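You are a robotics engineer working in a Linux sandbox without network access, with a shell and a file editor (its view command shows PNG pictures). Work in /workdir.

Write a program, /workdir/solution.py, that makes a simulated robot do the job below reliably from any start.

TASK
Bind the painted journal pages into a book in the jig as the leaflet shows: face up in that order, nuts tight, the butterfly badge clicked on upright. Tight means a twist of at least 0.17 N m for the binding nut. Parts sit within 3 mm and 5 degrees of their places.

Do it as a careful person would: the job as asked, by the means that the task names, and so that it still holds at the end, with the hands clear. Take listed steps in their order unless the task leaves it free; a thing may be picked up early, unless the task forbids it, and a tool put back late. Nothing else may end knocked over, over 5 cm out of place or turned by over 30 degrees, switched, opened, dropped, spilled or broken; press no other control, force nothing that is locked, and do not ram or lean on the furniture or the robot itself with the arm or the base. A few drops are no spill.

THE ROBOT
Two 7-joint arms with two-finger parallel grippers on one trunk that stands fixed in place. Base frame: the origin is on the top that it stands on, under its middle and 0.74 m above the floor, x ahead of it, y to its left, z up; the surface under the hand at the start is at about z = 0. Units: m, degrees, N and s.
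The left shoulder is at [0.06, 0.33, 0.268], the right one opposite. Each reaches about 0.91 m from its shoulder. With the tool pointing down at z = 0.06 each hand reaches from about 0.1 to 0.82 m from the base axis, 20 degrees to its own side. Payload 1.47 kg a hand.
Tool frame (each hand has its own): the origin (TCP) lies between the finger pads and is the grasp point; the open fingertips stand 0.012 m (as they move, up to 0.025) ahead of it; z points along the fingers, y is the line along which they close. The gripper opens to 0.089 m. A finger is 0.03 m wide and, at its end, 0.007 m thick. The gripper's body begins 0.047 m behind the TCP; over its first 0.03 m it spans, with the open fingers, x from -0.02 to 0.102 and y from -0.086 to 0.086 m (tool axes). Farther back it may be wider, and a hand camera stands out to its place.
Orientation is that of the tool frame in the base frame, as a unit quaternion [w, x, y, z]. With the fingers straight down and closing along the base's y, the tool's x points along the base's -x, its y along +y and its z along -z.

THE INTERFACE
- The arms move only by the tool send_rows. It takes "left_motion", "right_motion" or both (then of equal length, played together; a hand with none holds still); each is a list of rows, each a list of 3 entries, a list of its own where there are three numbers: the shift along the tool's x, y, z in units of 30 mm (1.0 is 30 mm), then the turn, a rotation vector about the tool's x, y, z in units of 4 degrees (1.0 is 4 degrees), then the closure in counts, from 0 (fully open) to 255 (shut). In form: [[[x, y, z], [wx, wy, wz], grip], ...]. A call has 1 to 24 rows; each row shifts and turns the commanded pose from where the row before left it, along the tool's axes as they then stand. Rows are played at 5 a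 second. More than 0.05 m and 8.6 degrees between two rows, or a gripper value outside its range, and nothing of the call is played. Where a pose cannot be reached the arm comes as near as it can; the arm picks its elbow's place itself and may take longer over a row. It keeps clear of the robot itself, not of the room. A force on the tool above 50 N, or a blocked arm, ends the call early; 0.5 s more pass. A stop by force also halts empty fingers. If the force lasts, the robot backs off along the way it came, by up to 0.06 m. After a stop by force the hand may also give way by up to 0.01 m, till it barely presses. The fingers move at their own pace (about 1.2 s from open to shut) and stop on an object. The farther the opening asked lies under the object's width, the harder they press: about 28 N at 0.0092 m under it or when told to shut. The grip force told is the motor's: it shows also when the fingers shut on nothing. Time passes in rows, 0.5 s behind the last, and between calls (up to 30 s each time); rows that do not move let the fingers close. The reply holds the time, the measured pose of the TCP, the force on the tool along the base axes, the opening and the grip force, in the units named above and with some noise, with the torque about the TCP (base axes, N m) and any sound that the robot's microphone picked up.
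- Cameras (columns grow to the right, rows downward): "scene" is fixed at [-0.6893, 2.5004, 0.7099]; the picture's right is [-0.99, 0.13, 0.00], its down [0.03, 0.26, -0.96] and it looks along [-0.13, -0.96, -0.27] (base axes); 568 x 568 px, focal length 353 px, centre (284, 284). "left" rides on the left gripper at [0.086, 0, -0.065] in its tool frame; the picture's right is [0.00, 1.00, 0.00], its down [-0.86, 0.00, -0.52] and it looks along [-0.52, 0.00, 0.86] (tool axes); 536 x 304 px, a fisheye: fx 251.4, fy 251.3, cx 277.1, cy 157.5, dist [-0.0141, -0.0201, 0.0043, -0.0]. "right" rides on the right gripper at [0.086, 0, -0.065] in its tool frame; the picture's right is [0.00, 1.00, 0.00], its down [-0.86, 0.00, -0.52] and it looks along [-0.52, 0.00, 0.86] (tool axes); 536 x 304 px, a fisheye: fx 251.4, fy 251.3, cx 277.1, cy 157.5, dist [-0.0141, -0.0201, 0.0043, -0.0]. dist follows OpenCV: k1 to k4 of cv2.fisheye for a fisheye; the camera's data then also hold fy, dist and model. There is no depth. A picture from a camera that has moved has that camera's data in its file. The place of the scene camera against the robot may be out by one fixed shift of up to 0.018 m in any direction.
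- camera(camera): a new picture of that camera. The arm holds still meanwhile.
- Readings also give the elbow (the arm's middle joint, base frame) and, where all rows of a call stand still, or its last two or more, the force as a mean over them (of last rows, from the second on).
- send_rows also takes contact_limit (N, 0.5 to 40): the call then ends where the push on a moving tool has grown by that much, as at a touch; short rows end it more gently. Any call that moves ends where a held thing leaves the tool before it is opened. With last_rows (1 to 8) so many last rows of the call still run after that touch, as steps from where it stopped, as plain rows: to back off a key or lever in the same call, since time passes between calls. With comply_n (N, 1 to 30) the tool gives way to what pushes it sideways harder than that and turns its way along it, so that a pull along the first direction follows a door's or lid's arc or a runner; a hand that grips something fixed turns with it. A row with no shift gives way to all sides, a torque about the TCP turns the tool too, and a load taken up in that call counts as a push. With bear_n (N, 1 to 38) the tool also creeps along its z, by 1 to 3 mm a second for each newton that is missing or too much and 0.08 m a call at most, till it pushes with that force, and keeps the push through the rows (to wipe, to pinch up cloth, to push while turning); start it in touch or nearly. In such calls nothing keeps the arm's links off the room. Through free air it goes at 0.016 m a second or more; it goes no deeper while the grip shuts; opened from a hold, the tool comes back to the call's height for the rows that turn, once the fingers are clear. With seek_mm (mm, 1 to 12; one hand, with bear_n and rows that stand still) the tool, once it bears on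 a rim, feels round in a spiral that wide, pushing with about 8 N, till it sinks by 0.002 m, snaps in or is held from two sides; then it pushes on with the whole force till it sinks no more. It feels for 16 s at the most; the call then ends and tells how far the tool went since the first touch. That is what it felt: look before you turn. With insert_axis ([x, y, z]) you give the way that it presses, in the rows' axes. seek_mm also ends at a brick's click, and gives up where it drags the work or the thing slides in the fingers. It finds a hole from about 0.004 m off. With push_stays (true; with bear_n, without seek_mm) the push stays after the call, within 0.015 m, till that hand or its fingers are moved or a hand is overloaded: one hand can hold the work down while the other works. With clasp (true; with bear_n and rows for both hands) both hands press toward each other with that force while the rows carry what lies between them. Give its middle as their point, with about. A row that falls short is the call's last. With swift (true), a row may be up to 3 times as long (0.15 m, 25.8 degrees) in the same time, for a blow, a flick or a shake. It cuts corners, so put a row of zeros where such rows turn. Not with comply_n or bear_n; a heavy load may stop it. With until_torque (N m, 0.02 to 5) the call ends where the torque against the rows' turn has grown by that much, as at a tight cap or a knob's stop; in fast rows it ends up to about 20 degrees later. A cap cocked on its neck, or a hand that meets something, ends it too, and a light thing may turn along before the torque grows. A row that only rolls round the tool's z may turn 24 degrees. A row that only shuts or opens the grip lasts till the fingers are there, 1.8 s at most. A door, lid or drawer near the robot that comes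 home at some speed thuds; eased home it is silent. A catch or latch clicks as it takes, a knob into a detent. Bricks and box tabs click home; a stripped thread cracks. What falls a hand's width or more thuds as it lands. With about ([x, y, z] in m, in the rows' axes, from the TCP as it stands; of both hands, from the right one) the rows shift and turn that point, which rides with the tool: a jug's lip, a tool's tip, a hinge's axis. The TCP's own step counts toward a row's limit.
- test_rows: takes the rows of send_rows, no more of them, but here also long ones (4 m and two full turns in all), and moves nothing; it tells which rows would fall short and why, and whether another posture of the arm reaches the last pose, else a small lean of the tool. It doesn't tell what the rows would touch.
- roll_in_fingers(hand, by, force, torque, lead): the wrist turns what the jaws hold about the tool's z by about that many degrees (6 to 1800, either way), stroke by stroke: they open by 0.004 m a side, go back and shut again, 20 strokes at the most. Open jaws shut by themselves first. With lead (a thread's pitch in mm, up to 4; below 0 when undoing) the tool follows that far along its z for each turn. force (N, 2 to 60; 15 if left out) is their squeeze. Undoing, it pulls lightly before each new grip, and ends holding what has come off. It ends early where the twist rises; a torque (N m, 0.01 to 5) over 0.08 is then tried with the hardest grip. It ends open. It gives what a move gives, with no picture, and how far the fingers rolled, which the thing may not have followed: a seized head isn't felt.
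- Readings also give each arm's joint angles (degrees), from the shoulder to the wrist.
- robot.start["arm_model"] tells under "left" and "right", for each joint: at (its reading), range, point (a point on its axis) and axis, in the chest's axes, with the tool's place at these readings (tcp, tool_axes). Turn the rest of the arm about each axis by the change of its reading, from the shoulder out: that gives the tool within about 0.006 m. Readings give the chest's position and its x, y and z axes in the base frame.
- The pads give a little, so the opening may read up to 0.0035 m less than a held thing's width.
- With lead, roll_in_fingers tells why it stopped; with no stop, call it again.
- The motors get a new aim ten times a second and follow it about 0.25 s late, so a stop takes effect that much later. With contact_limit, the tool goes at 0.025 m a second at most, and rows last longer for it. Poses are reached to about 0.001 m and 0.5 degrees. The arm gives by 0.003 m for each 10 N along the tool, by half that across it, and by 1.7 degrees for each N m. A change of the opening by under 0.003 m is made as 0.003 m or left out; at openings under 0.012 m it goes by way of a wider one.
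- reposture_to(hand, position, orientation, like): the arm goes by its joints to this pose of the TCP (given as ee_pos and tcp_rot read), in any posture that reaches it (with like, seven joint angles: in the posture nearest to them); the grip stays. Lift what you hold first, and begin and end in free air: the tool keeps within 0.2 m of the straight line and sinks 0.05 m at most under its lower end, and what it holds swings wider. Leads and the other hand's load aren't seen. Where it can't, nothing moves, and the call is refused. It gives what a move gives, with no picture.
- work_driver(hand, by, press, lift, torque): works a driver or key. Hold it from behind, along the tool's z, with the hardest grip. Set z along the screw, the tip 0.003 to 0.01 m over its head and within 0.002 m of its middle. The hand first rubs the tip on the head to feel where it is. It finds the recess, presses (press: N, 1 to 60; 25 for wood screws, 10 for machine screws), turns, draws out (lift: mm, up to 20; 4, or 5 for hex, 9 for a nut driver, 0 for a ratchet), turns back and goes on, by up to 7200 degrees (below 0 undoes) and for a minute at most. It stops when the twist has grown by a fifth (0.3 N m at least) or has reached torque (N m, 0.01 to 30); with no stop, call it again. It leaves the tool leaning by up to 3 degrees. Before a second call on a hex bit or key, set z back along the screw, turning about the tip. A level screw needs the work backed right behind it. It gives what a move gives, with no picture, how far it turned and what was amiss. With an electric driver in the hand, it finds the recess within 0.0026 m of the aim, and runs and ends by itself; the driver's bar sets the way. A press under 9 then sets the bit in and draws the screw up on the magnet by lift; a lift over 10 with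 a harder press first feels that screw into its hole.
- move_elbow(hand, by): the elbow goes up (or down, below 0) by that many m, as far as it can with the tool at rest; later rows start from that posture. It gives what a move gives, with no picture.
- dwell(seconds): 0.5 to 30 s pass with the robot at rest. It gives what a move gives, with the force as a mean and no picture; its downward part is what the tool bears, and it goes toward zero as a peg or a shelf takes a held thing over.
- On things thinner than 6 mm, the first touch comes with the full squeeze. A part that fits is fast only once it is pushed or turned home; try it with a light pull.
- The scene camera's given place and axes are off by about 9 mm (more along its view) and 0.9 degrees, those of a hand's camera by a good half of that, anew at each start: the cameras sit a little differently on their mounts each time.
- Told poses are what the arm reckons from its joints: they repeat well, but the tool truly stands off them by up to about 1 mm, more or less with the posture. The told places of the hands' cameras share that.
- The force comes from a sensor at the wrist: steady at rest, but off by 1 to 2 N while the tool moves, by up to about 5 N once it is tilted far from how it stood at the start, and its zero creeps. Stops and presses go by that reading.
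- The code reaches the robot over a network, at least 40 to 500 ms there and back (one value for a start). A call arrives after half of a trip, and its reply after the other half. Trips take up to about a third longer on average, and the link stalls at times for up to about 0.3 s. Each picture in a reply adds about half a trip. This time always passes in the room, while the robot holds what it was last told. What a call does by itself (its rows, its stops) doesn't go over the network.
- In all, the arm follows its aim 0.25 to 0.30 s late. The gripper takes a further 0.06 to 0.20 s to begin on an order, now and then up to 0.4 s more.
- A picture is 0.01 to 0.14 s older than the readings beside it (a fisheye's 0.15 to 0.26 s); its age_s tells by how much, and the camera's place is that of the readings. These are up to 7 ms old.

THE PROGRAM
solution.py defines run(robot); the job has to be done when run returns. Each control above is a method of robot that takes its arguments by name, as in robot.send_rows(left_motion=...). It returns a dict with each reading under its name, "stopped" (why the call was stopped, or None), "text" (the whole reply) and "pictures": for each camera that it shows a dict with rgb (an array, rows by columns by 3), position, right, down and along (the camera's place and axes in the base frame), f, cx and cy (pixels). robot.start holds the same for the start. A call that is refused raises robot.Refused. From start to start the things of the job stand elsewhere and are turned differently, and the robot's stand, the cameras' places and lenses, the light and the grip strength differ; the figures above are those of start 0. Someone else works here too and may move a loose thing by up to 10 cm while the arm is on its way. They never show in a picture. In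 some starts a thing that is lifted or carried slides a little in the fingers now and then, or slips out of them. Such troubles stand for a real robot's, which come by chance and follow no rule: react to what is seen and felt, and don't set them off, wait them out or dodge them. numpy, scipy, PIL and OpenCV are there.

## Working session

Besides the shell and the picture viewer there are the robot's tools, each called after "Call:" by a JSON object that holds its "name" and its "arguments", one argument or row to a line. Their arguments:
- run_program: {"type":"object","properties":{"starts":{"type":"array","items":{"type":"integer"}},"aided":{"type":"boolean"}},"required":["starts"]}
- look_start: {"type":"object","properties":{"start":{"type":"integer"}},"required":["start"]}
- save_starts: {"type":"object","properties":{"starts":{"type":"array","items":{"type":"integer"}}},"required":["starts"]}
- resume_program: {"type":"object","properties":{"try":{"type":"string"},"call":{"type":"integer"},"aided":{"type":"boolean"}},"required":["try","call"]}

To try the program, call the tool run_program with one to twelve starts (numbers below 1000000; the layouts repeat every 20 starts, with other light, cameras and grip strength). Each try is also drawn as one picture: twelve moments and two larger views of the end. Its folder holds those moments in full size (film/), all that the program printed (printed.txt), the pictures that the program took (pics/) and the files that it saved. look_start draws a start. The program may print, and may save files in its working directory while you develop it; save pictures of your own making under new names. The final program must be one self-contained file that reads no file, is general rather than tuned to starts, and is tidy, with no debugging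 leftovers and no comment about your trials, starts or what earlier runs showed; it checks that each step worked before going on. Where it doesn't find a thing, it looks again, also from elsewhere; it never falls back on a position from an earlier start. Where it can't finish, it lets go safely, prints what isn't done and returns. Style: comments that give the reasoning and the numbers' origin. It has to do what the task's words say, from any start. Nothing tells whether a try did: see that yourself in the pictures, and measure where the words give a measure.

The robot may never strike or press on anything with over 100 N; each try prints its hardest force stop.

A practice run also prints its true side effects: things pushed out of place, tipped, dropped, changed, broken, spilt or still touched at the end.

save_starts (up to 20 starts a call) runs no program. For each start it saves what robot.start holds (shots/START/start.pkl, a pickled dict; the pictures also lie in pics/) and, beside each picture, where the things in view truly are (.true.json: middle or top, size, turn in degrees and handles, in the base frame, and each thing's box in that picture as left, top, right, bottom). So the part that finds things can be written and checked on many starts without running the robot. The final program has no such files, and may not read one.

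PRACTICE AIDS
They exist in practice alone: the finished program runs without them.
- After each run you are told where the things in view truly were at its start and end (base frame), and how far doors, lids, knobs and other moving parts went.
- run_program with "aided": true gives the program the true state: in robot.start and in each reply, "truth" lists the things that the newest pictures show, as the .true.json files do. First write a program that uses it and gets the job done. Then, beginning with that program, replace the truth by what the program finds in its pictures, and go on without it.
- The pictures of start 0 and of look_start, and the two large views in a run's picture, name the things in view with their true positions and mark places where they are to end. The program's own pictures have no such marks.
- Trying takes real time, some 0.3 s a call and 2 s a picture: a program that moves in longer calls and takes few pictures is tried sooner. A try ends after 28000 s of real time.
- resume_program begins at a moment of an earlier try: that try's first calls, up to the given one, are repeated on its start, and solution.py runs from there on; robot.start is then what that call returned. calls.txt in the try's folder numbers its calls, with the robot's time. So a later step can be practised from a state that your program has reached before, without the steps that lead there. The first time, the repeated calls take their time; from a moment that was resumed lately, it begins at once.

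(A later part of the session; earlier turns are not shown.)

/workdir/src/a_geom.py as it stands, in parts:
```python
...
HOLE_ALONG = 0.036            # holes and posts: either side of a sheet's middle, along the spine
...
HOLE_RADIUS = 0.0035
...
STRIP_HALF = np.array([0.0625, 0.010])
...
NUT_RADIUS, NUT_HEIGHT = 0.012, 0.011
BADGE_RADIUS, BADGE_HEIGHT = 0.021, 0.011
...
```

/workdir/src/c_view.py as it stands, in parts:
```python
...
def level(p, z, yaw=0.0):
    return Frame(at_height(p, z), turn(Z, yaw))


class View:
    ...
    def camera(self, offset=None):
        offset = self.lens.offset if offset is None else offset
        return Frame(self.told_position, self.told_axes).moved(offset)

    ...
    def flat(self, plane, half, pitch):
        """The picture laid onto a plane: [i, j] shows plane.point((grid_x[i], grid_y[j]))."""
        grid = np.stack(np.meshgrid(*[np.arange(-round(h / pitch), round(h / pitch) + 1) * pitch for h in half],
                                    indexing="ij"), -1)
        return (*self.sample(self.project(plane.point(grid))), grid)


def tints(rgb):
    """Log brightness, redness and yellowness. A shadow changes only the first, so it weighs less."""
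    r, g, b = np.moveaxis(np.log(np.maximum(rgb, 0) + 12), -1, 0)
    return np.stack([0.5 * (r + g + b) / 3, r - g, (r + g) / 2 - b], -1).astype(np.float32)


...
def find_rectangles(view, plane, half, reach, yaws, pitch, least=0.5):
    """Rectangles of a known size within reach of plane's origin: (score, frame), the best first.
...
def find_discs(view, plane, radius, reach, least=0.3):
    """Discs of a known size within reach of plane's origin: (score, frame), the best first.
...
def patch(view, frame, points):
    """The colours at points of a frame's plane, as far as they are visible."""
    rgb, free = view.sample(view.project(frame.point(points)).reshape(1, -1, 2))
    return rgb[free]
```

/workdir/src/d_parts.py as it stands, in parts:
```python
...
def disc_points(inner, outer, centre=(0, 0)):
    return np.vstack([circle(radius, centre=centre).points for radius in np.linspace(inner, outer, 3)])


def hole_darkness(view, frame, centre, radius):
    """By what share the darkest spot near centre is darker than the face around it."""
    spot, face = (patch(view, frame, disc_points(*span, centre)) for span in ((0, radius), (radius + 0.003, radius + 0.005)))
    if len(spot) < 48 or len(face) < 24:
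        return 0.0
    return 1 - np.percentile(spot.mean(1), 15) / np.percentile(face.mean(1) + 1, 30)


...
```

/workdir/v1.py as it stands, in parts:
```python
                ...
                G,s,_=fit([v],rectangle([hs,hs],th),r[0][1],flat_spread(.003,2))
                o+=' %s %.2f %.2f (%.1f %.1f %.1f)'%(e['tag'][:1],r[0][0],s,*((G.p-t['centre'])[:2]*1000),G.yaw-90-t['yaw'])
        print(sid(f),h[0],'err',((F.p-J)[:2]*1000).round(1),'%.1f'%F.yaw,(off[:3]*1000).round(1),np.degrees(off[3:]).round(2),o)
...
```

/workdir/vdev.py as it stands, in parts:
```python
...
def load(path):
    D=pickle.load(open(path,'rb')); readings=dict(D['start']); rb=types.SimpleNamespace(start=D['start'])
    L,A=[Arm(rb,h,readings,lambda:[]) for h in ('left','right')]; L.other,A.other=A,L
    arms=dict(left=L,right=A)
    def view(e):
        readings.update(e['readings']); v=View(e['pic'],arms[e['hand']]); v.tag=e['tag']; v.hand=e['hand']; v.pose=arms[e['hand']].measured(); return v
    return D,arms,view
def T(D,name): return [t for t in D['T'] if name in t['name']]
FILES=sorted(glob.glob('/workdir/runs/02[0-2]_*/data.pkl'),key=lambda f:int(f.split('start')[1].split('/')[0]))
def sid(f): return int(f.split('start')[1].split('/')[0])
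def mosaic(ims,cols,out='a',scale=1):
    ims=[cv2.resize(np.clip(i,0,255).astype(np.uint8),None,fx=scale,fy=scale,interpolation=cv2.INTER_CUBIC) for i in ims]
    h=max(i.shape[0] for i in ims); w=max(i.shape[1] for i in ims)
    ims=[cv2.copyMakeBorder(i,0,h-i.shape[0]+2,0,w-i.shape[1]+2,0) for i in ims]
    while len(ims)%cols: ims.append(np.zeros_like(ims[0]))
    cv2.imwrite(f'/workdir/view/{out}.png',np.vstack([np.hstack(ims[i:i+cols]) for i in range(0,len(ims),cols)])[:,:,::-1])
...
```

```bash
cd /workdir && cat lib0.py exp.py dev_survey.py; cat show.py last.sh pl.sh; ls runs
```

```text
import numpy as np, cv2, pickle, os, json
from scipy.spatial.transform import Rotation as Rot
np.set_printoptions(precision=4, suppress=True, linewidth=160)
def q2R(q): return Rot.from_quat([q[1],q[2],q[3],q[0]]).as_matrix()
def R2q(R):
    x,y,z,w=Rot.from_matrix(R).as_quat(); return [float(w),float(x),float(y),float(z)]
def rot(axis,deg):
    a=np.array(axis,float); return Rot.from_rotvec(a/np.linalg.norm(a)*np.radians(deg)).as_matrix()
DOWN=np.array([[-1.,0,0],[0,1,0],[0,0,-1]])
X,Y,Z=np.eye(3)
class Arm:
    def __init__(s,bot,hand):
        s.bot=bot; s.h=hand; s.grip=0
    @property
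    def p(s): return np.array(s.bot.last[s.h+'_ee_pos'])
    @property
    def R(s): return q2R(s.bot.last[s.h+'_tcp_rot'])
    def get(s,k): return s.bot.last[s.h+'_'+k]
    def rows(s,p,R,step=0.04,ang=8.0,p0=None,R0=None):
        p0=s.p if p0 is None else p0; R0=s.R if R0 is None else R0
        p=np.array(p,float)
        rv=Rot.from_matrix(R0.T@R).as_rotvec()
        n=max(1,int(np.ceil(max(np.linalg.norm(p-p0)/step,np.degrees(np.linalg.norm(rv))/ang))))
        out=[];Rc=R0
        for i in range(n):
            out.append([(Rc.T@(p-p0)/n/0.03).tolist(),(np.degrees(rv)/n/4).tolist(),s.grip])
            Rc=Rc@Rot.from_rotvec(rv/n).as_matrix()
        return out
    def send(s,rows,**kw):
        for i in range(0,len(rows),24):
            r=s.bot.call('send_rows',**{s.h+'_motion':rows[i:i+24]},**kw)
            if r['stopped']: print('STOPPED',r['stopped']); break
        return r
    def go(s,p,R=None,step=0.04,ang=8.0,**kw):
        R=s.R if R is None else R
        r=s.send(s.rows(p,R,step,ang),**kw)
        print(s.h,'go',np.array(p),'got',s.p,'ang err %.2f'%np.degrees(np.linalg.norm(Rot.from_matrix(R.T@s.R).as_rotvec())),'F',s.get('force'),'J',s.get('joint angles'))
        return r
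    def rp(s,p,R,**kw):
        r=s.bot.call('reposture_to',hand=s.h,position=[float(v) for v in p],orientation=R2q(R),**kw)
        print(s.h,'rp',np.array(p),'got',s.p,'J',s.get('joint angles'))
        return r
    def setgrip(s,g):
        s.grip=g; r=s.send([[[0,0,0],[0,0,0],g]]); print('grip',g,s.get('grip_width'),s.get('gripper_force')); return r
    def pic(s):
        return s.bot.call('camera',camera=s.h)['pictures'][s.h]
class Bot:
    def __init__(s,robot):
        s.robot=robot; s.last=dict(robot.start); s.L=Arm(s,'left'); s.Rt=Arm(s,'right')
    def call(s,name,**kw):
        r=getattr(s.robot,name)(**kw); s.last.update(r); return r
def lookR(campos,target,up=Z):
    """tool pose so that the camera at campos looks at target, picture upright-down (as when the hand hangs)"""
    a=np.array(target,float)-campos; a/=np.linalg.norm(a)
    d=up-a*(a@up); d/=np.linalg.norm(d)
    r=np.cross(d,a)
    C=np.array([[0,1,0],[-0.857,0,-0.515],[-0.515,0,0.857]]).T
    R=np.array([r,d,a]).T@C.T
    R=Rot.from_matrix(R).as_matrix()
    return np.array(campos)-R@np.array([0.086,0,-0.065]),R
from kin0 import Kin, side
def path_rows(arm,poses,p0=None,R0=None):
    """poses: list of (p,R,grip), one row each"""
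    p0=arm.p if p0 is None else p0; R0=arm.R if R0 is None else R0
    out=[]
    for p,R,g in poses:
        out.append([(R0.T@(p-p0)/0.03).tolist(),(np.degrees(Rot.from_matrix(R0.T@R).as_rotvec())/4).tolist(),g]); p0,R0=p,R
    arm.grip=poses[-1][2]
    return out
def truth(b,name):
    return [t for t in b.last['truth'] if name in t['name']]

np.set_printoptions(precision=4, suppress=True, linewidth=160)
def counts(w): return int(round(np.clip(255*(1-w/0.089),0,255)))
class Arm(Arm):
    def __init__(s,bot,hand):
        s.bot=bot; s.h=hand; s.grip=0; s.sync()
    def sync(s): s.cp=s.p; s.cR=s.R
    def line(s,p,R,step,ang,p0,R0,g):
        p=np.array(p,float); rv=Rot.from_matrix(R0.T@R).as_rotvec()
        n=max(1,int(np.ceil(max(np.linalg.norm(p-p0)/step,np.degrees(np.linalg.norm(rv))/ang))))
        return [(p0+(p-p0)*i/n,R0@Rot.from_rotvec(rv*i/n).as_matrix(),g) for i in range(1,n+1)]
    def play(s,poses,**kw):
        for i in range(0,len(poses),24):
            part=poses[i:i+24]
            r=s.bot.call('send_rows',**{s.h+'_motion':path_rows(s,part,s.cp,s.cR)},**kw)
            s.cp,s.cR=part[-1][:2]
            extra=[l for l in r['text'].split('\n') if not l.startswith(('left_','right_','time','chest','left joints','right joints'))]
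            if extra: print('   >>',extra)
            if r['stopped'] or np.linalg.norm(s.p-s.cp)>0.004 or 'bear_n' in kw:
                print('   resync',s.p-s.cp); s.sync()
            if r['stopped']: break
        VERB and print(s.h,'at',s.p,'err',(s.p-poses[-1][0])*1000,'%.2f'%np.degrees(np.linalg.norm(Rot.from_matrix(poses[-1][1].T@s.R).as_rotvec())),'F',s.get('force'),'T',s.get('torque'),'w',s.get('grip_width'),s.get('gripper_force'),'J',np.round(s.get('joint angles')).astype(int))
        return r
    def go(s,p,R=None,step=0.04,ang=8.0,g=None,**kw):
        return s.play(s.line(p,s.cR if R is None else R,step,ang,s.cp,s.cR,s.grip if g is None else g),**kw)
    def rp(s,p,R,**kw):
        r=super().rp(p,R,**kw); s.cp=np.array(p,float); s.cR=R; return r
    def setgrip(s,g): return s.play([(s.cp,s.cR,g)])
UP=[1]
def pinch(E,head,theta,yaw,g,d,c):
    R0=side(theta,0,1,head)
    return E-(-g/2+c)*R0[:,1]-(0.0245-d)*R0[:,2], side(theta,yaw,UP[0],head), counts(g)
def tr(b,name):
    for t in [t for t in truth(b,name) if 'yaw' in t]: print('   TRUE',t['name'],t['centre'],t['yaw'],t['tilt'],t['foot_top_z'])
VERB=False
from lib0 import *
def T(b,name): return [t for t in truth(b,name) if 'yaw' in t][0]
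def pick(b,K,name,C,head,yaw,off,th0,al1,th1,g,like,d=0.016):
    A=b.Rt
    C=np.array(C+[0.029]); u=rot(Z,head)@X; v=rot(Z,head-90)@X
    h=0.0655 if name=='front' else 0.0625
    E=C-h*u+off*v; piv=E+(h+0.029)*u; r=h+0.029
    p,R,gc=pinch(E-0.002*Z,head,th0,yaw,g,d,0.0)
    top=p-0.04*R[:,2]+0.08*Z
    q=K.ik(top,R,like); A.rp(top,R,like=q.tolist())
    A.go(p-0.04*R[:,2],R,g=gc)
    A.go(p,R,step=0.005,contact_limit=4); tr(b,name)
    P=[]
    for s in np.linspace(0,1,4)[1:]:
        al=np.radians(al1*s); Es=piv-r*(u*np.cos(al)-Z*np.sin(al))+0.003*s*u
        P.append(pinch(Es,head,th0-(th0-th1)*s,yaw,g,d,0))
    A.play(P); tr(b,name)
    A.setgrip(255); tr(b,name)
    A.go(A.cp+0.05*Z,step=0.02); tr(b,name)
def inspect(b,KL,J,z=0.065):
    L=b.L
    R=rot(X,-12)@rot(Z,90)@DOWN
    cam=np.array([J[0],J[1]+0.0515,z+0.093]); p=cam-R@[0.086,0,-0.065]
    q=KL.ik(p+0.1*Z,R,[40,0,0,140,0,45,-50]); L.rp(p+0.1*Z,R,like=q.tolist()); L.go(p,R); L.setgrip(0)
def place(b,J,name,yaw,zs,th=10):
    A=b.Rt; L=b.L
    R=side(th,yaw,UP[0],90); h=0.0655 if name=='front' else 0.0625
    A.go([0.36,A.cp[1],0.125],R)
    A.go([0.36,J[1]-0.1,0.125],R)
    A.go([J[0]+0.02,J[1]-0.09,0.10],R); L.pic()
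    goal=np.array([J[0],J[1]+0.0515*(1-np.cos(np.radians(th))),0.0665+0.0515*np.sin(np.radians(th))])
    for i in range(3):
        t=T(b,name); tr(b,name); c=np.array(t['centre']); Q=rot(Z,-90-t['yaw'])
        A.go(goal+Q@(A.cp-c),Q@A.cR,step=0.01)
    A.setgrip(255); L.pic(); A.pic(); tr(b,name)
    for i in range(4):
        A.go(A.cp-0.005*Z,step=0.002,contact_limit=2); tr(b,name)
    L.pic(); A.pic()
def release(b,name):
    A=b.Rt;L=b.L
    A.setgrip(counts(0.012)); tr(b,name)
    Ep=A.cp+0.012*A.cR[:,2]-0.006*UP[0]*A.cR[:,1]
    Q=rot(X,-14); A.go(Ep+Q@(A.cp-Ep)-0.008*Z,Q@A.cR,step=0.004,ang=4,contact_limit=3); tr(b,name)
    A.go(A.cp-0.025*Y,step=0.005,contact_limit=4); tr(b,name); L.pic(); tr(b,'back')
    A.go(A.cp+0.08*Z-0.02*Y); A.sync()
def park(b):
    L=b.L; L.go(L.cp+0.12*Z); L.go([0.33,0.55,0.33],rot(Z,45)@DOWN)
def txt(r): print('   TXT',[l for l in r['text'].split('\n') if not l.startswith(('left_','right_','time','chest','left joints','right joints'))], 'stopped',r['stopped'], r.get('time'))
def sheets(b,K,KL,J):
    L=b.L; A=b.Rt
    for name,C,head,yaw,off,th0,al,th1,g,like,up,d in [('red',[0.253,-0.405],94,15,0.02,35,16,22,0.024,[0,15,-30,150,60,80,90],1,0.016),('yellow',[0.409,0.265],87,0,-0.01,51,18,28,0.028,[85,45,-35,105,100,40,-10],-1,0.013),
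        ('teal',[0.253,0.265],92,0,0.049,47,16,24,0.028,[70,30,-15,125,130,40,-40],-1,0.014),
        ('white',[0.409,0.11],85,0,0.035,47,17,26,0.028,[70,30,-35,120,100,60,140],1,0.014),
        ('front',[0.409,-0.405],93,0,0.02,35,16,22,0.025,[0,25,-30,120,50,90,-80],-1,0.016)]:
        UP[0]=up
        if name=='yellow': A.go(A.cp+0.1*Z)
        if name in('yellow','teal','white'): park(b)
        elif name=='front': L.go(L.cp+0.05*Z)
        if name!='red':
            p=np.array([0.36,-0.1,0.2]); R=side(50,0,up,90)
            A.rp(p,R,like=K.ik(p,R,[50,20,-35,130,70,70,120 if up>0 else -60]).tolist())
        pick(b,K,name,C,head,yaw,off,th0,al,th1,g,like,d)
        A.go([0.37,A.cp[1],0.13],side(10,yaw,up,90)); A.go([0.36,-0.2,0.13])
        inspect(b,KL,J); L.pic()
        place(b,J,name,yaw,0)
        release(b,name)

import pickle, time
def run(robot):
    readings=dict(robot.start); solids=[upright((0.3,0),(1,1),-0.1,0)]
    L,A=[Arm(robot,h,readings,lambda:solids) for h in ('left','right')]; L.other,A.other=A,L
    log=[]; T={}
    def note(v,tag):
        if v is None: print('no view',tag); return
        for t in readings['truth']:
            if 'yaw' in t: T[(t['name'],tuple(np.round(t['centre'],2)) if 'nut' in t['name'] else 0)]=t
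        log.append(dict(tag=tag,hand=v.arm.hand,pic=readings['pictures'][v.arm.hand],readings={k:readings[k] for k in readings if k.startswith(('left','right'))}))

    solids.append(upright((0.60,0),(0.15,0.35),0,0.12)); solids.append(upright((0.64,0),(0.12,0.35),0,0.27)); solids.append(upright((0.3,0),(0.2,0.5),0,0.06))
    for a,s in ((L,1),(A,-1)):
        a.other.park()
        for p,yaw in (((0.34,0.13*s,0.24),0),((0.34,0.36*s,0.24),0),((0.19,0.12*s,0.24),180)):
            if a.begin([[Pose(np.array(p),turn(Z,yaw+d)@turn(Y,8)@DOWN)] for d in (0,-20,20)],[0,.3,.3]) is None: print('cannot',p); continue
            note(a.picture(),'survey')
        J=np.array(T[('back cover',0)]['centre']); J[2]=0.15
        i=a.begin([[Pose(J,turn(Z,y0+k*s*90)@DOWN) for k in range(4)] for y0 in range(0,360,30)])
        print('cal',i)
        for k in range(4):
            if k: a.play(a.aim.toward(a.aim.turned(turn(Z,s*90),J),4))
            note(a.picture(),'cal')
    for (name,_),t in list(T.items()):
        if not any(k in name for k in ('page','front','strip','nut','badge')): continue
        c=np.array(t['centre']); sheet='page' in name or 'front' in name
        a=A if sheet or 'badge' in name or ('nut' in name and c[1]<0.25) else L
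        a.other.park()
        note(a.look_at(c,0.2 if sheet else 0.17),name)
    pickle.dump(dict(log=log,T=list(T.values()),start={k:v for k,v in robot.start.items() if k!='pictures'}),open('data.pkl','wb'))
import sys,cv2,numpy as np,glob
# usage: show.py out scale cols flip files...
out,sc,cols,flip=sys.argv[1],float(sys.argv[2]),int(sys.argv[3]),int(sys.argv[4])
ims=[]
for f in sys.argv[5:]:
    im=cv2.imread(f)
    if flip: im=im[::-1,::-1]
    im=cv2.resize(im,None,fx=sc,fy=sc,interpolation=cv2.INTER_CUBIC)
    cv2.putText(im,f.split('/')[-1][:-4],(3,14),0,0.5,(0,255,255),1)
    ims.append(im)
h=max(i.shape[0] for i in ims); w=max(i.shape[1] for i in ims)
ims=[cv2.copyMakeBorder(i,0,h-i.shape[0],0,w-i.shape[1],0) for i in ims]
while len(ims)%cols: ims.append(np.zeros_like(ims[0]))
cv2.imwrite(f'view/{out}.png',np.vstack([np.hstack(ims[i:i+cols]) for i in range(0,len(ims),cols)]))
# usage: last.sh scale cols  -> mosaic of the newest run's pictures
D=$(ls -d runs/* | tail -1); echo $D
F=($(ls $D/pics/*.png | grep -v /000_)); python3 show.py a ${1:-1} ${2:-3} 1 ${F[@]}
cat $(ls -d runs/* | tail -1)/printed.txt | cut -c1-${1:-200}
002_start1
003_start0
004_start0
005_start0
006_start0
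007_start0
008_start0
009_start0
010_start0
011_start0
012_start0
013_start0
014_start0
015_start0
016_start0
017_start0
018_start0
019_start0
020_start1
020_start3
021_start0
021_start10
021_start11
021_start12
021_start14
021_start2
021_start4
021_start5
021_start6
021_start7
021_start8
021_start9
```

View /workdir/start0/pics/000_scene.png

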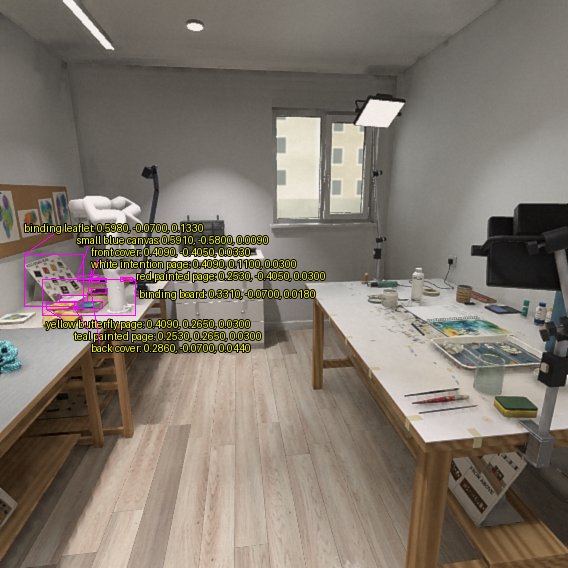

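```bash
cd /workdir && cat kin0.py | head -70; cat tab2.py; python3 tab2.py
```

```text
import numpy as np, pickle
from scipy.spatial.transform import Rotation as Rot
np.set_printoptions(precision=3, suppress=True, linewidth=160)
def rot(axis,deg):
    a=np.array(axis,float); return Rot.from_rotvec(a/np.linalg.norm(a)*np.radians(deg)).as_matrix()
X,Y,Z=np.eye(3)
def rodr(a,t):
    K=np.array([[0,-a[2],a[1]],[a[2],0,-a[0]],[-a[1],a[0],0]]); return np.eye(3)+np.sin(t)*K+(1-np.cos(t))*K@K
class Kin:
    def __init__(s,start,hand):
        m=start['arm_model'][hand]; c=np.array([0,0,start['chest position'][2]])
        s.at=np.array(m['at']); s.rng=np.array(m['range']); s.pt=np.array(m['point'])+c
        s.ax=np.array(m['axis']); s.ax/=np.linalg.norm(s.ax,axis=1)[:,None]
        s.tcp=np.array(m['tcp'])+c; s.R0=Rot.from_matrix(np.array(m['tool_axes']).T).as_matrix()
    def fk(s,q):
        R=np.eye(3); t=np.zeros(3); P=[];A=[]
        for i in range(7):
            P.append(R@s.pt[i]+t); A.append(R@s.ax[i])
            r=rodr(s.ax[i],np.radians(q[i]-s.at[i])); t=t+R@(s.pt[i]-r@s.pt[i]); R=R@r
        return R@s.tcp+t,R@s.R0,np.array(P),np.array(A)
    def ik(s,p,R,q,it=60):
        q=np.array(q,float)
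        for _ in range(it):
            t,Q,P,A=s.fk(q)
            e=np.r_[p-t,0.2*Rot.from_matrix(R@Q.T).as_rotvec()]
            if np.linalg.norm(e)<1e-4: return q
            J=np.vstack([np.cross(A,t-P).T,0.2*A.T])
            d=np.degrees(J.T@np.linalg.solve(J@J.T+1e-4*np.eye(6),e))
            d*=min(1,25/np.abs(d).max())
            q=np.clip(q+d,s.rng[:,0],s.rng[:,1])
        return None
    def margin(s,q): return np.minimum(q-s.rng[:,0],s.rng[:,1]-q).min()
def side(theta,yaw=0,up=1,head=90):
    """tool pointing along heading (deg, 90=+y), dipped by theta, y up (up=1) or down; yaw turns it in the page plane"""
    z=X; y=up*Z; R=np.array([np.cross(y,z),y,z]).T
    return rot(Z,head)@rot(Y,theta)@rot(Z,yaw)@R
if __name__=='__main__':
    st=pickle.load(open('shots/0/start.pkl','rb'))
    K=Kin(st,'right'); rng=np.random.default_rng(0)
    print(K.fk([-58.2,-44.6,67.8,163.9,55.1,52.4,140.7])[0], K.fk([0]*7)[2:], K.fk([0]*7)[:2])
    def best(p,R,n=40):
        S=[]
        for i in range(n):
            q=K.ik(np.array(p),R,rng.uniform(K.rng[:,0],K.rng[:,1])*0.8)
            if q is not None:
                t,Q,P,A=K.fk(q)
                if P[3][2]>0.2: S.append((K.margin(q),q,P))
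        S.sort(key=lambda a:-a[0])
        for m,q,P in S[:3]: print('    m=%.0f'%m,q.round(0),'elbow',P[3],'wrist',P[5])
    for J in ([.236,-.02],[.236,-.12],[.286,.08]):
        for up in (1,-1):
            for yaw in (0,30):
                print('place',J,up,yaw); best([J[0],J[1]-0.07,0.07],side(12,yaw,up))
import json,pickle,numpy as np
for s in range(20):
    T={}
    for c in ['scene','left','right']:
        for t in json.load(open(f'shots/{s}/pics/000_{c}.true.json'))['things']:
            T[(t['name'],tuple(t['centre']))]=t
    J=[t for t in T.values() if t['name']=='back cover']
    if not J: J=[dict(centre=[t['centre'][0]-0.045,t['centre'][1]]) for t in T.values() if t['name']=='binding board']
    J=np.array(J[0]['centre'][:2]); o='%2d J%s'%(s,J.round(3))
    for t in T.values():
        if 'nut' in t['name'] or 'badge' in t['name']:
            c=np.array(t['centre']); o+=' | %s (%.3f,%.3f,%.3f) rel(%.3f,%.3f) t%d'%(t['name'][-3:],*c,*(c[:2]-J),t['tilt'])
    print(o)
 0 J[ 0.286 -0.07 ] | nut (0.219,0.174,0.015) rel(-0.067,0.244) t0 | nut (0.273,0.188,0.015) rel(-0.013,0.258) t0 | dge (0.395,0.022,0.015) rel(0.109,0.092) t0
 1 J[0.286 0.08 ] | nut (0.053,0.114,0.006) rel(-0.233,0.034) t0 | nut (0.166,0.392,0.010) rel(-0.120,0.312) t27 | dge (0.437,-0.029,0.015) rel(0.151,-0.109) t0
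 2 J[ 0.286 -0.02 ] | nut (0.161,0.113,0.006) rel(-0.125,0.133) t0 | nut (0.277,-0.138,0.015) rel(-0.009,-0.118) t0 | dge (0.412,-0.127,0.015) rel(0.126,-0.107) t0
 3 J[0.286 0.08 ] | nut (0.181,0.238,0.015) rel(-0.105,0.158) t0 | nut (0.163,0.426,0.006) rel(-0.123,0.346) t0 | dge (0.426,0.031,0.015) rel(0.140,-0.049) t0
 4 J[ 0.286 -0.02 ] | nut (0.269,0.133,0.015) rel(-0.017,0.153) t0 | nut (0.170,0.291,0.011) rel(-0.116,0.311) t37 | dge (0.396,-0.051,0.015) rel(0.110,-0.031) t0
 5 J[ 0.236 -0.02 ] | nut (0.140,0.131,0.015) rel(-0.096,0.151) t0 | nut (0.235,0.074,0.015) rel(-0.001,0.094) t0 | dge (0.384,-0.070,0.015) rel(0.148,-0.050) t0
 6 J[ 0.286 -0.12 ] | nut (0.134,-0.080,0.006) rel(-0.152,0.040) t0 | nut (0.166,0.216,0.010) rel(-0.120,0.336) t26 | dge (0.409,-0.218,0.015) rel(0.123,-0.098) t0
 7 J[ 0.236 -0.12 ] | nut (0.230,0.121,0.015) rel(-0.006,0.241) t0 | nut (0.231,0.080,0.015) rel(-0.005,0.200) t0 | dge (0.378,-0.094,0.015) rel(0.142,0.026) t0
 8 J[ 0.286 -0.02 ] | nut (0.117,0.008,0.006) rel(-0.169,0.028) t0 | nut (0.169,0.286,0.011) rel(-0.117,0.306) t33 | dge (0.391,0.004,0.015) rel(0.105,0.024) t0
 9 J[ 0.236 -0.07 ] | nut (0.036,0.146,0.006) rel(-0.200,0.216) t0 | nut (0.234,0.078,0.015) rel(-0.002,0.148) t0 | dge (0.336,-0.197,0.015) rel(0.100,-0.127) t0
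10 J[ 0.286 -0.12 ] | nut (0.181,0.023,0.015) rel(-0.105,0.143) t0 | nut (0.113,0.161,0.006) rel(-0.173,0.281) t0 | dge (0.412,-0.248,0.015) rel(0.126,-0.128) t0
11 J[ 0.286 -0.07 ] | nut (0.193,-0.038,0.015) rel(-0.093,0.032) t0 | nut (0.192,-0.127,0.015) rel(-0.094,-0.057) t0 | dge (0.421,-0.054,0.015) rel(0.135,0.016) t0
12 J[ 0.286 -0.02 ] | nut (0.215,0.154,0.015) rel(-0.071,0.174) t0 | nut (0.105,0.234,0.006) rel(-0.181,0.254) t0 | dge (0.436,-0.169,0.015) rel(0.150,-0.149) t0
13 J[ 0.286 -0.07 ] | nut (0.212,0.149,0.015) rel(-0.074,0.219) t0 | nut (0.282,0.156,0.015) rel(-0.004,0.226) t0 | dge (0.440,-0.017,0.015) rel(0.154,0.053) t0
14 J[ 0.236 -0.07 ] | nut (0.128,0.015,0.015) rel(-0.108,0.085) t0 | nut (0.155,0.185,0.015) rel(-0.081,0.255) t0 | dge (0.337,-0.178,0.015) rel(0.101,-0.108) t0
15 J[0.286 0.08 ] | nut (0.204,0.301,0.015) rel(-0.082,0.221) t0 | nut (0.132,-0.017,0.006) rel(-0.154,-0.097) t0 | dge (0.399,0.148,0.015) rel(0.113,0.068) t0
16 J[ 0.286 -0.02 ] | nut (0.183,-0.043,0.015) rel(-0.103,-0.023) t0 | nut (0.165,0.352,0.010) rel(-0.121,0.372) t25 | dge (0.430,-0.015,0.015) rel(0.144,0.005) t0
17 J[0.286 0.03 ] | nut (0.184,0.098,0.015) rel(-0.102,0.068) t0 | nut (0.289,0.181,0.015) rel(0.003,0.151) t0 | dge (0.413,0.011,0.015) rel(0.127,-0.019) t0
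18 J[ 0.236 -0.07 ] | nut (0.118,-0.010,0.011) rel(-0.118,0.060) t30 | nut (0.176,-0.167,0.015) rel(-0.060,-0.097) t0 | dge (0.407,-0.212,0.015) rel(0.171,-0.142) t0
19 J[ 0.286 -0.02 ] | nut (0.107,0.020,0.006) rel(-0.179,0.040) t0 | nut (0.167,0.354,0.011) rel(-0.119,0.374) t29 | dge (0.462,0.031,0.015) rel(0.176,0.051) t0
```

```bash
cd /workdir && cat > v3.py <<'E'
from vdev import *
C=pickle.load(open('cal.pkl','rb')); ims=[]
for f in FILES:
    D,arms,view=load(f)
    for h in arms: arms[h].lens.offset=C[f][h]
    for e in D['log']:
        if 'nut' in e['tag'] or 'badge' in e['tag']:
            v=view(e); c=v.camera().p
            t=min(T(D,e['tag']),key=lambda t:np.linalg.norm(np.array(t['centre'][:2])-c[:2]))
            rgb,free,_=v.flat(level(t['centre'],t['centre'][2]+.0055),(.035,.035),.0005)
            ims.append(rgb[::-1,::-1]*(0.6+0.4*free[::-1,::-1,None]))
mosaic(ims,9)
print(len(ims)); print(T(D,'nut'),T(D,'badge'),T(D,'strip'))
E
python3 v3.py
```

```text
36
[{'name': 'binding nut', 'centre': [0.128, 0.015, 0.015], 'size': [0.024, 0.024, 0.011], 'yaw': -135.0, 'tilt': 0, 'foot_top_z': [0.009, 0.02]}, {'name': 'binding nut', 'centre': [0.155, 0.185, 0.015], 'size': [0.024, 0.024, 0.011], 'yaw': 62.0, 'tilt': 0, 'foot_top_z': [0.009, 0.02]}] [{'name': 'butterfly badge', 'centre': [0.337, -0.178, 0.015], 'size': [0.042, 0.042, 0.011], 'yaw': -92.0, 'tilt': 0, 'foot_top_z': [0.009, 0.02]}] [{'name': 'spine strip', 'centre': [0.216, -0.24, 0.022], 'size': [0.02, 0.125, 0.005], 'yaw': -90.0, 'tilt': 0, 'foot_top_z': [0.019, 0.024]}]
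```

View /workdir/view/a.png

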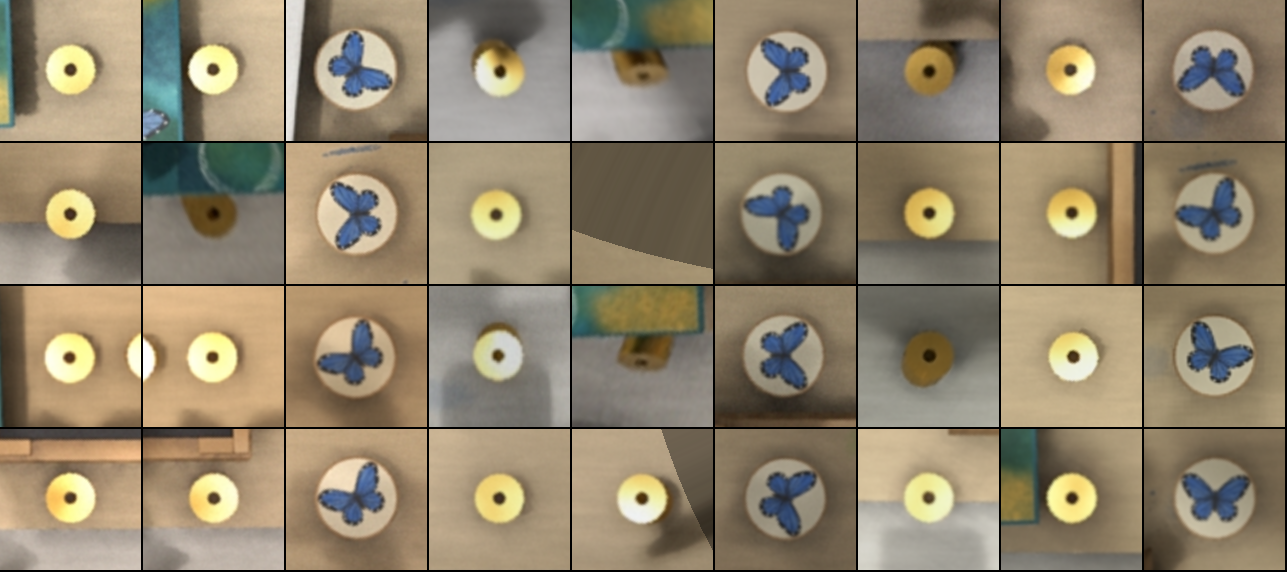

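```bash
cd /workdir && cat > v4.py <<'E'
from vdev import *
C=pickle.load(open('cal.pkl','rb')); ims=[]
for f in FILES:
    if sid(f) not in (1,9): continue
    D,arms,view=load(f)
    for h in arms: arms[h].lens.offset=C[f][h]
    J=np.array(T(D,'back')[0]['centre'])
    for e in D['log']:
        if e['tag']=='survey':
            v=view(e); ims.append((v.rgb*(0.6+0.4*v.free[...,None]))[::-1,::-1])
mosaic(ims,3,scale=0.9)
E
python3 v4.py; ls runs/013_start0/pics | tr '\n' ' '
```

```text
000_left.json 000_left.png 000_right.json 000_right.png 000_scene.json 000_scene.png 015_left.json 015_left.png 019_left.json 019_left.png 025_left.json 025_left.png 026_right.json 026_right.png 032_left.json 032_left.png 033_right.json 033_right.png 038_left.json 038_left.png 059_left.json 059_left.png 064_left.json 064_left.png 070_left.json 070_left.png 071_right.json 071_right.png 077_left.json 077_left.png 078_right.json 078_right.png 082_left.json 082_left.png 103_left.json 103_left.png 107_left.json 107_left.png 113_left.json 113_left.png 114_right.json 114_right.png 120_left.json 120_left.png 121_right.json 121_right.png 125_left.json 125_left.png 145_left.json 145_left.png 149_left.json 149_left.png 154_left.json 154_left.png 155_right.json 155_right.png 161_left.json 161_left.png 162_right.json 162_right.png 166_left.json 166_left.png 184_left.json 184_left.png 188_left.json 188_left.png 193_left.json 193_left.png 194_right.json 194_right.png 200_left.json 200_left.png 201_right.json 201_right.png 205_left.json 205_left.png 213_left.json 213_left.png 215_left.json 215_left.png 219_left.json 219_left.png 221_left.json 221_left.png 224_left.json 224_left.png 229_left.json 229_left.png 233_left.json 233_left.png 236_left.json 236_left.png 239_left.json 239_left.png 244_right.json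 244_right.png 
```

View /workdir/view/a.png

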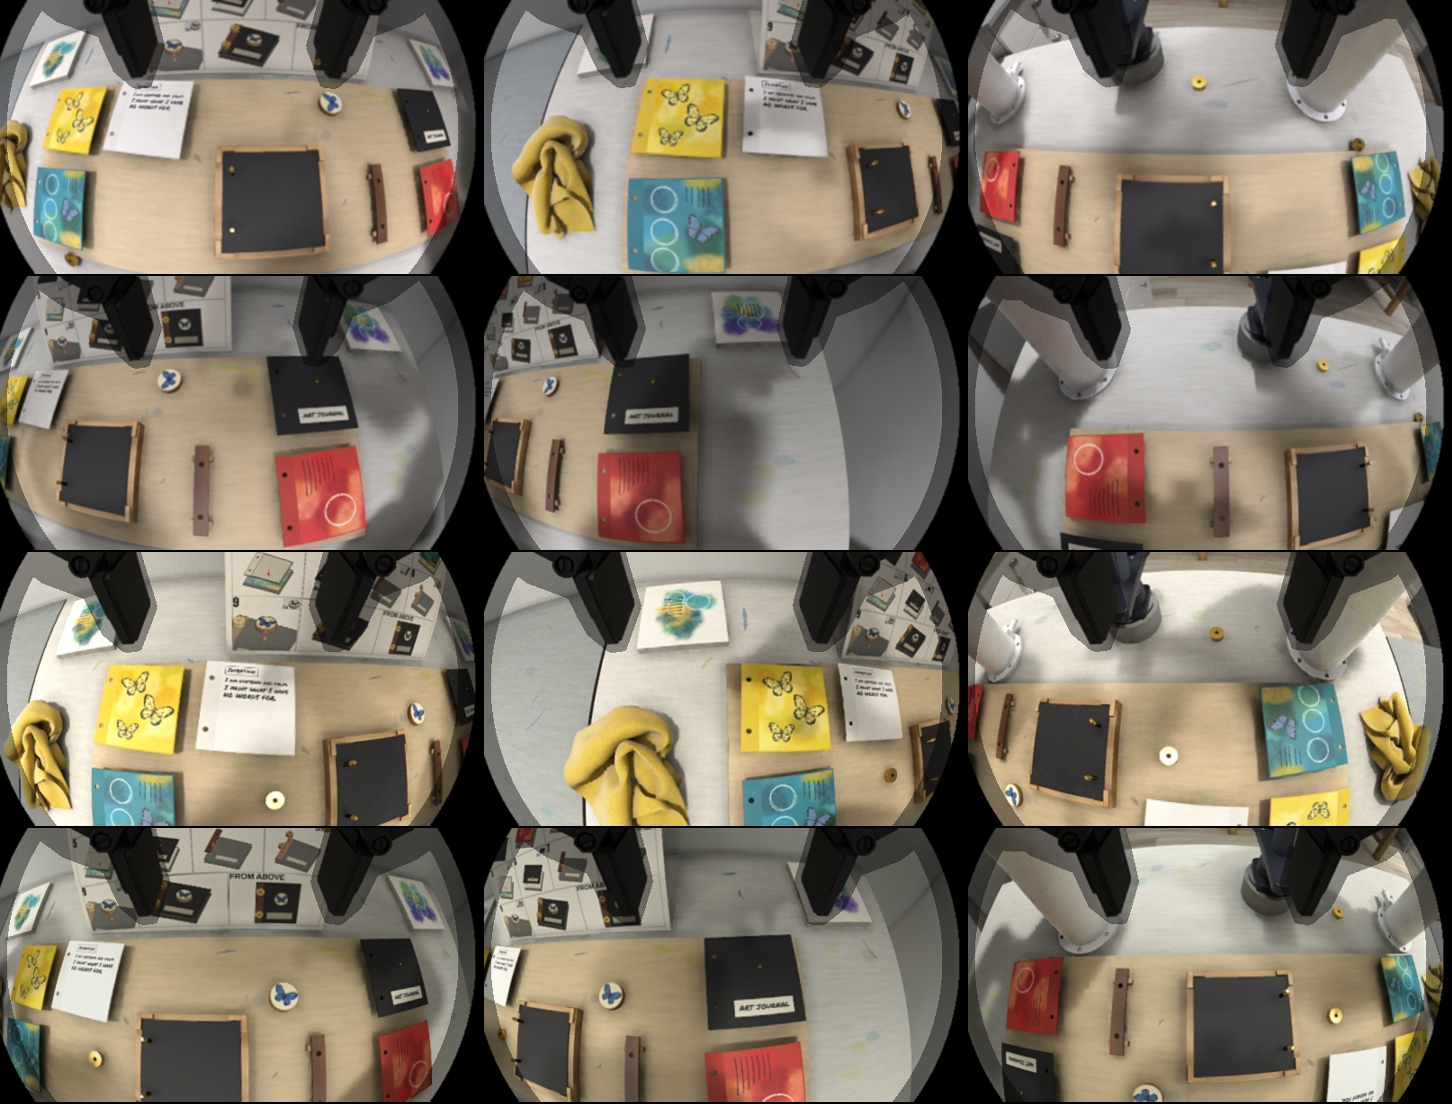

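```bash
cd /workdir && cat > v5.py <<'E'
from vdev import *
import time
C=pickle.load(open('cal.pkl','rb')); rows=[]; ims=[]; fims=[]
for f in FILES:
    D,arms,view=load(f)
    for h in arms: arms[h].lens.offset=C[f][h]
    J=np.array(T(D,'back')[0]['centre'])
    nuts=[np.array(t['centre']) for t in T(D,'nut')]
    for e in D['log']:
        if e['tag']!='survey': continue
        v=view(e); c=v.camera().p
        for i,n in enumerate(nuts):
            F=level(n,n[2]+.0055)
            if len(patch(v,F,disc_points(0,.014)))==48 and np.linalg.norm((n-c)[:2])<0.3:
                r=find_discs(v,F,.012,(.006,.006),0.0)
                s,G=r[0] if r else (0,F)
                a=tints(np.median(patch(v,G,disc_points(.005,.010)),0)); b=tints(np.median(patch(v,G,disc_points(.018,.024)),0))
                rgb,free,_=v.flat(F,(.025,.025),.0005); rgb=np.ascontiguousarray(rgb[::-1,::-1])
                cv2.putText(rgb,'%.2f %.2f'%(s,hole_darkness(v,G,(0,0),.003)),(2,10),0,.35,(0,0,255),1); cv2.putText(rgb,'%.2f %.2f'%(a[2],(a-b)[2]),(2,96),0,.35,(0,0,255),1)
                ims.append(rgb)
mosaic(ims,13)
E
python3 v5.py
```

```text
(no output)
```

View /workdir/view/a.png

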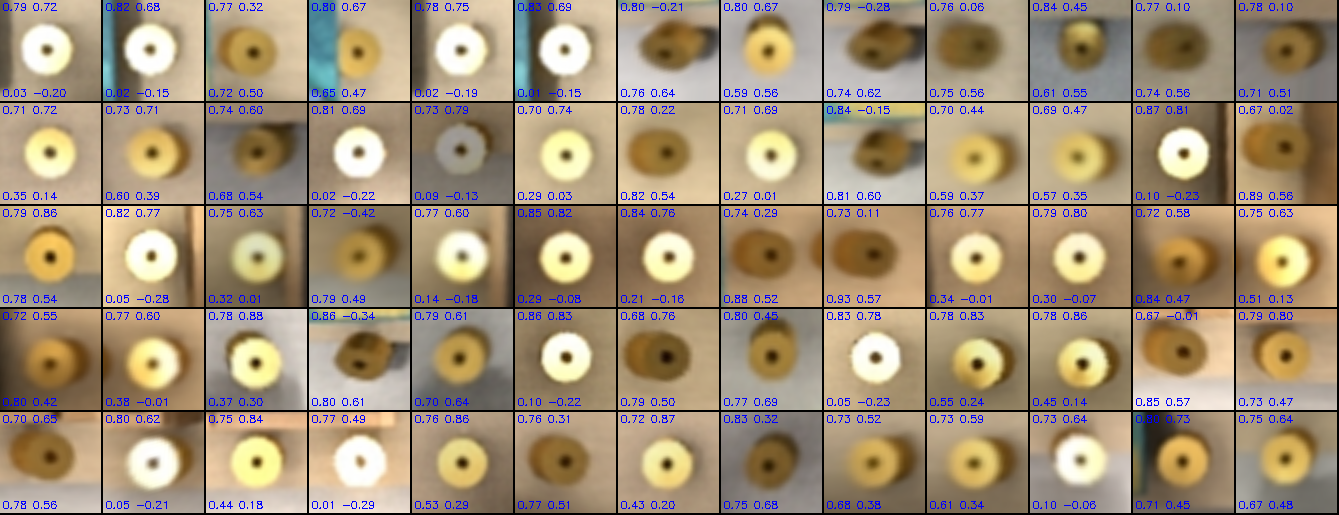

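```bash
cd /workdir && cat >> src/d_parts.py <<'E'


def find_nuts(view, plane, reach):
    """Nuts: (score, frame). Where their top mirrors a lamp the hole shows; else they look brass."""
    found = []
    for score, frame in find_discs(view, plane, NUT_RADIUS, reach, 0.6):
        face, around = (patch(view, frame, disc_points(*span)) for span in ((0.005, 0.010), (0.018, 0.024)))
        if len(face) < 40 or len(around) < 24:
            continue
        (_, redness, yellowness), ground = tints(np.median(face, 0)), tints(np.median(around, 0))
        brass = yellowness > ground[2] + 0.3 and -0.1 < redness < 0.6
        hole = hole_darkness(view, frame, (0, 0), 0.003)
        if brass or (hole > 0.4 and -0.1 < redness < 0.6):
            found.append((score + max(hole, 0.4), frame))
    return found


def blueness(rgb):
    return np.clip(-tints(rgb)[..., 2], 0, 0.5) * 2


def find_badges(view, plane, reach):
    """Badges: (score, frame). A light disc with a blue butterfly that leaves its rim free."""
    found = []
    for score, frame in find_discs(view, plane, BADGE_RADIUS, reach, 0.45):
        middle, rim = (patch(view, frame, disc_points(*span)) for span in ((0.004, 0.010), (0.018, 0.019)))
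        if len(middle) > 40 and len(rim) > 24:
            blue = blueness(middle).mean() - blueness(np.median(rim, 0))
            if blue > 0.3:
                found.append((score + blue, frame))
    return found


def find_strips(view, plane, reach, yaws, pitch):
    """Spine strips: (score, frame). A narrow bar with a dark hole near each end."""
    found = []
    for score, frame in find_rectangles(view, plane, STRIP_HALF, reach, yaws, pitch, 0.55):
        holes = min(hole_darkness(view, frame, (x, 0), HOLE_RADIUS) for x in (-HOLE_ALONG, HOLE_ALONG))
        if holes > 0.1:
            found.append((score + holes, frame))
    return found
E
cat > v6.py <<'E'
from vdev import *
import time,collections
C=pickle.load(open('cal.pkl','rb')); rows=[]; ims=[]; fims=[]; R=collections.defaultdict(list)
for f in FILES:
    D,arms,view=load(f)
    for h in arms: arms[h].lens.offset=C[f][h]
    J=np.array(T(D,'back')[0]['centre']); t0=time.time()
    for e in D['log']:
        if e['tag']!='survey': continue
        v=view(e); c=v.camera().p
        for kind,found in (('nut',find_nuts(v,level(c,.017),(.28,.28))),('badge',find_badges(v,level(c,.02),(.28,.28))),('strip',find_strips(v,level(c,.024),np.array([.25,.25]),np.arange(-9,10,3),.002))):
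            for s,F in found:
                d,t=min(((np.linalg.norm(np.array(t['centre'][:2])-F.p[:2]),i) for i,t in enumerate(T(D,kind))))
                if d<.012: R[kind,sid(f),t].append(round(float(s),2))
                else:
                    rgb,free,_=v.flat(F,(.03,.03) if kind!='strip' else (.075,.075),.0006 if kind!='strip' else .0015); rgb=np.ascontiguousarray(rgb[::-1,::-1])
                    cv2.putText(rgb,'%s %.2f'%(kind,s),(2,10),0,.35,(0,0,255),1); cv2.putText(rgb,'%d %.2f %.2f'%(sid(f),*(F.p-J)[:2]),(2,96),0,.35,(0,0,255),1); fims.append((s,rgb))
    print(sid(f),'%.1fs'%(time.time()-t0),{(k[0],k[2]):R[k] for k in R if k[1]==sid(f)})
print(len(fims)); fims.sort(key=lambda a:-a[0]); mosaic([i for s,i in fims[:78]],13)
E
python3 v6.py
```

```text
0 2.2s {('nut', 1): [1.53, 1.46, 1.53], ('nut', 0): [1.5, 1.16, 1.51], ('badge', 0): [1.35, 1.43], ('strip', 0): [1.17, 1.06, 1.2]}
1 2.2s {('nut', 1): [1.21, 1.19], ('badge', 0): [1.31, 1.37], ('strip', 0): [1.27, 1.14, 1.14, 0.9], ('nut', 0): [1.49, 1.15]}
2 2.1s {('nut', 1): [1.15, 1.17, 1.39, 1.45, 1.51], ('badge', 0): [1.24, 1.28, 1.32], ('nut', 0): [1.19, 1.29, 1.19, 1.14], ('strip', 0): [1.18, 1.13, 0.87]}
3 2.2s {('badge', 0): [1.24, 1.25], ('strip', 0): [1.35, 1.36, 0.95, 1.04], ('nut', 0): [1.48]}
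4 2.1s {('nut', 0): [1.44, 1.17, 1.39, 1.1, 1.12], ('badge', 0): [1.26, 1.3], ('nut', 1): [1.24], ('strip', 0): [0.86, 0.99, 0.91]}
5 2.1s {('nut', 1): [1.67, 1.09, 1.54, 1.37, 1.34], ('badge', 0): [1.26, 1.19, 0.95], ('nut', 0): [1.67, 1.12], ('strip', 0): [0.99, 1.19]}
7 2.1s {('nut', 0): [1.66, 1.13, 1.54, 1.29, 1.07, 1.24], ('nut', 1): [1.59, 1.12, 1.6, 1.34, 1.37], ('badge', 0): [1.13, 1.15, 1.04], ('strip', 0): [1.32]}
8 2.1s {('badge', 0): [1.38, 1.31], ('nut', 1): [1.27], ('nut', 0): [1.62, 1.28], ('strip', 0): [1.0, 1.1, 1.36]}
9 2.2s {('nut', 1): [1.69, 1.06, 1.6, 1.56, 1.65], ('nut', 0): [1.21], ('badge', 0): [1.3, 1.27], ('strip', 0): [1.3]}
11 2.3s {('nut', 0): [1.63, 1.54, 1.28, 1.58], ('nut', 1): [1.08, 1.31, 1.32, 1.05, 1.44, 1.27], ('badge', 0): [1.3, 1.28], ('strip', 0): [1.36, 1.04, 1.33]}
12 2.4s {('nut', 0): [1.59, 1.15, 1.56, 1.36], ('nut', 1): [1.28], ('badge', 0): [1.33, 1.21, 0.98], ('strip', 0): [1.22, 1.07, 1.2]}
14 2.3s {('nut', 1): [1.5], ('nut', 0): [1.34, 1.39], ('badge', 0): [1.32, 1.22, 1.12], ('strip', 0): [1.1]}
70
```

View /workdir/view/a.png

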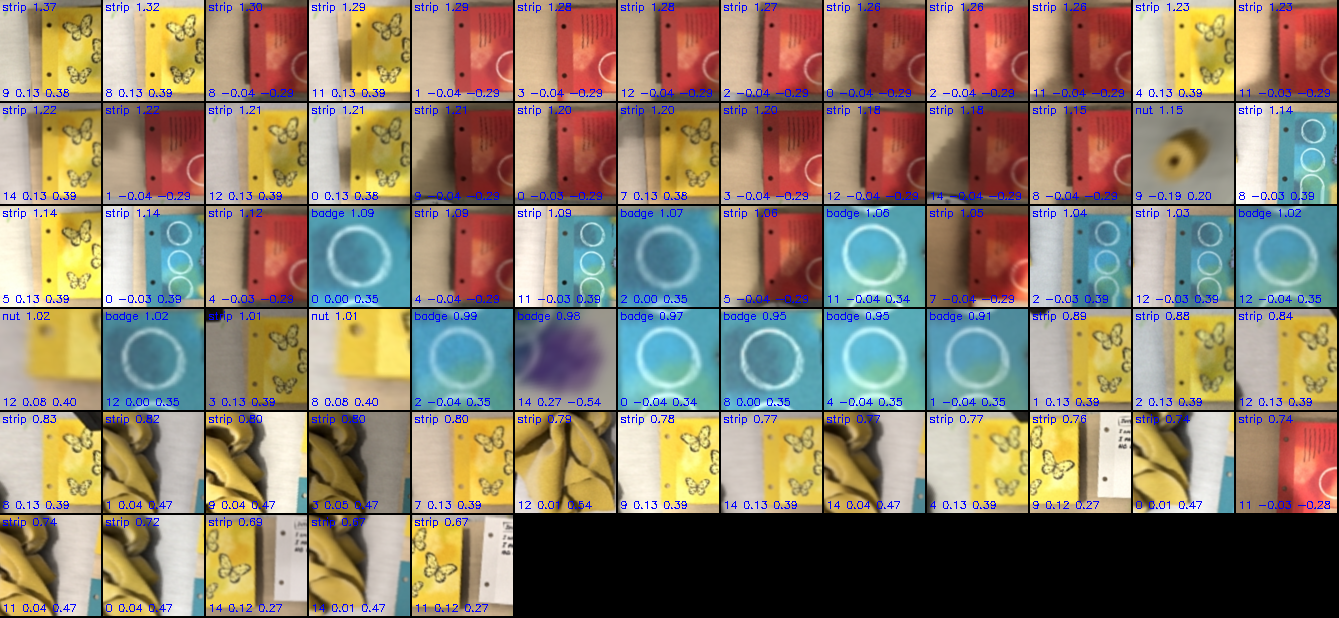

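```bash
cd /workdir && P=runs/013_start0/pics; python3 show.py a 0.9 3 0 $P/015_left.png $P/025_left.png $P/032_left.png $P/059_left.png $P/070_left.png $P/077_left.png $P/184_left.png $P/193_left.png $P/205_left.png $P/221_left.png $P/224_left.png $P/229_left.png
```

```text
(no output)
```

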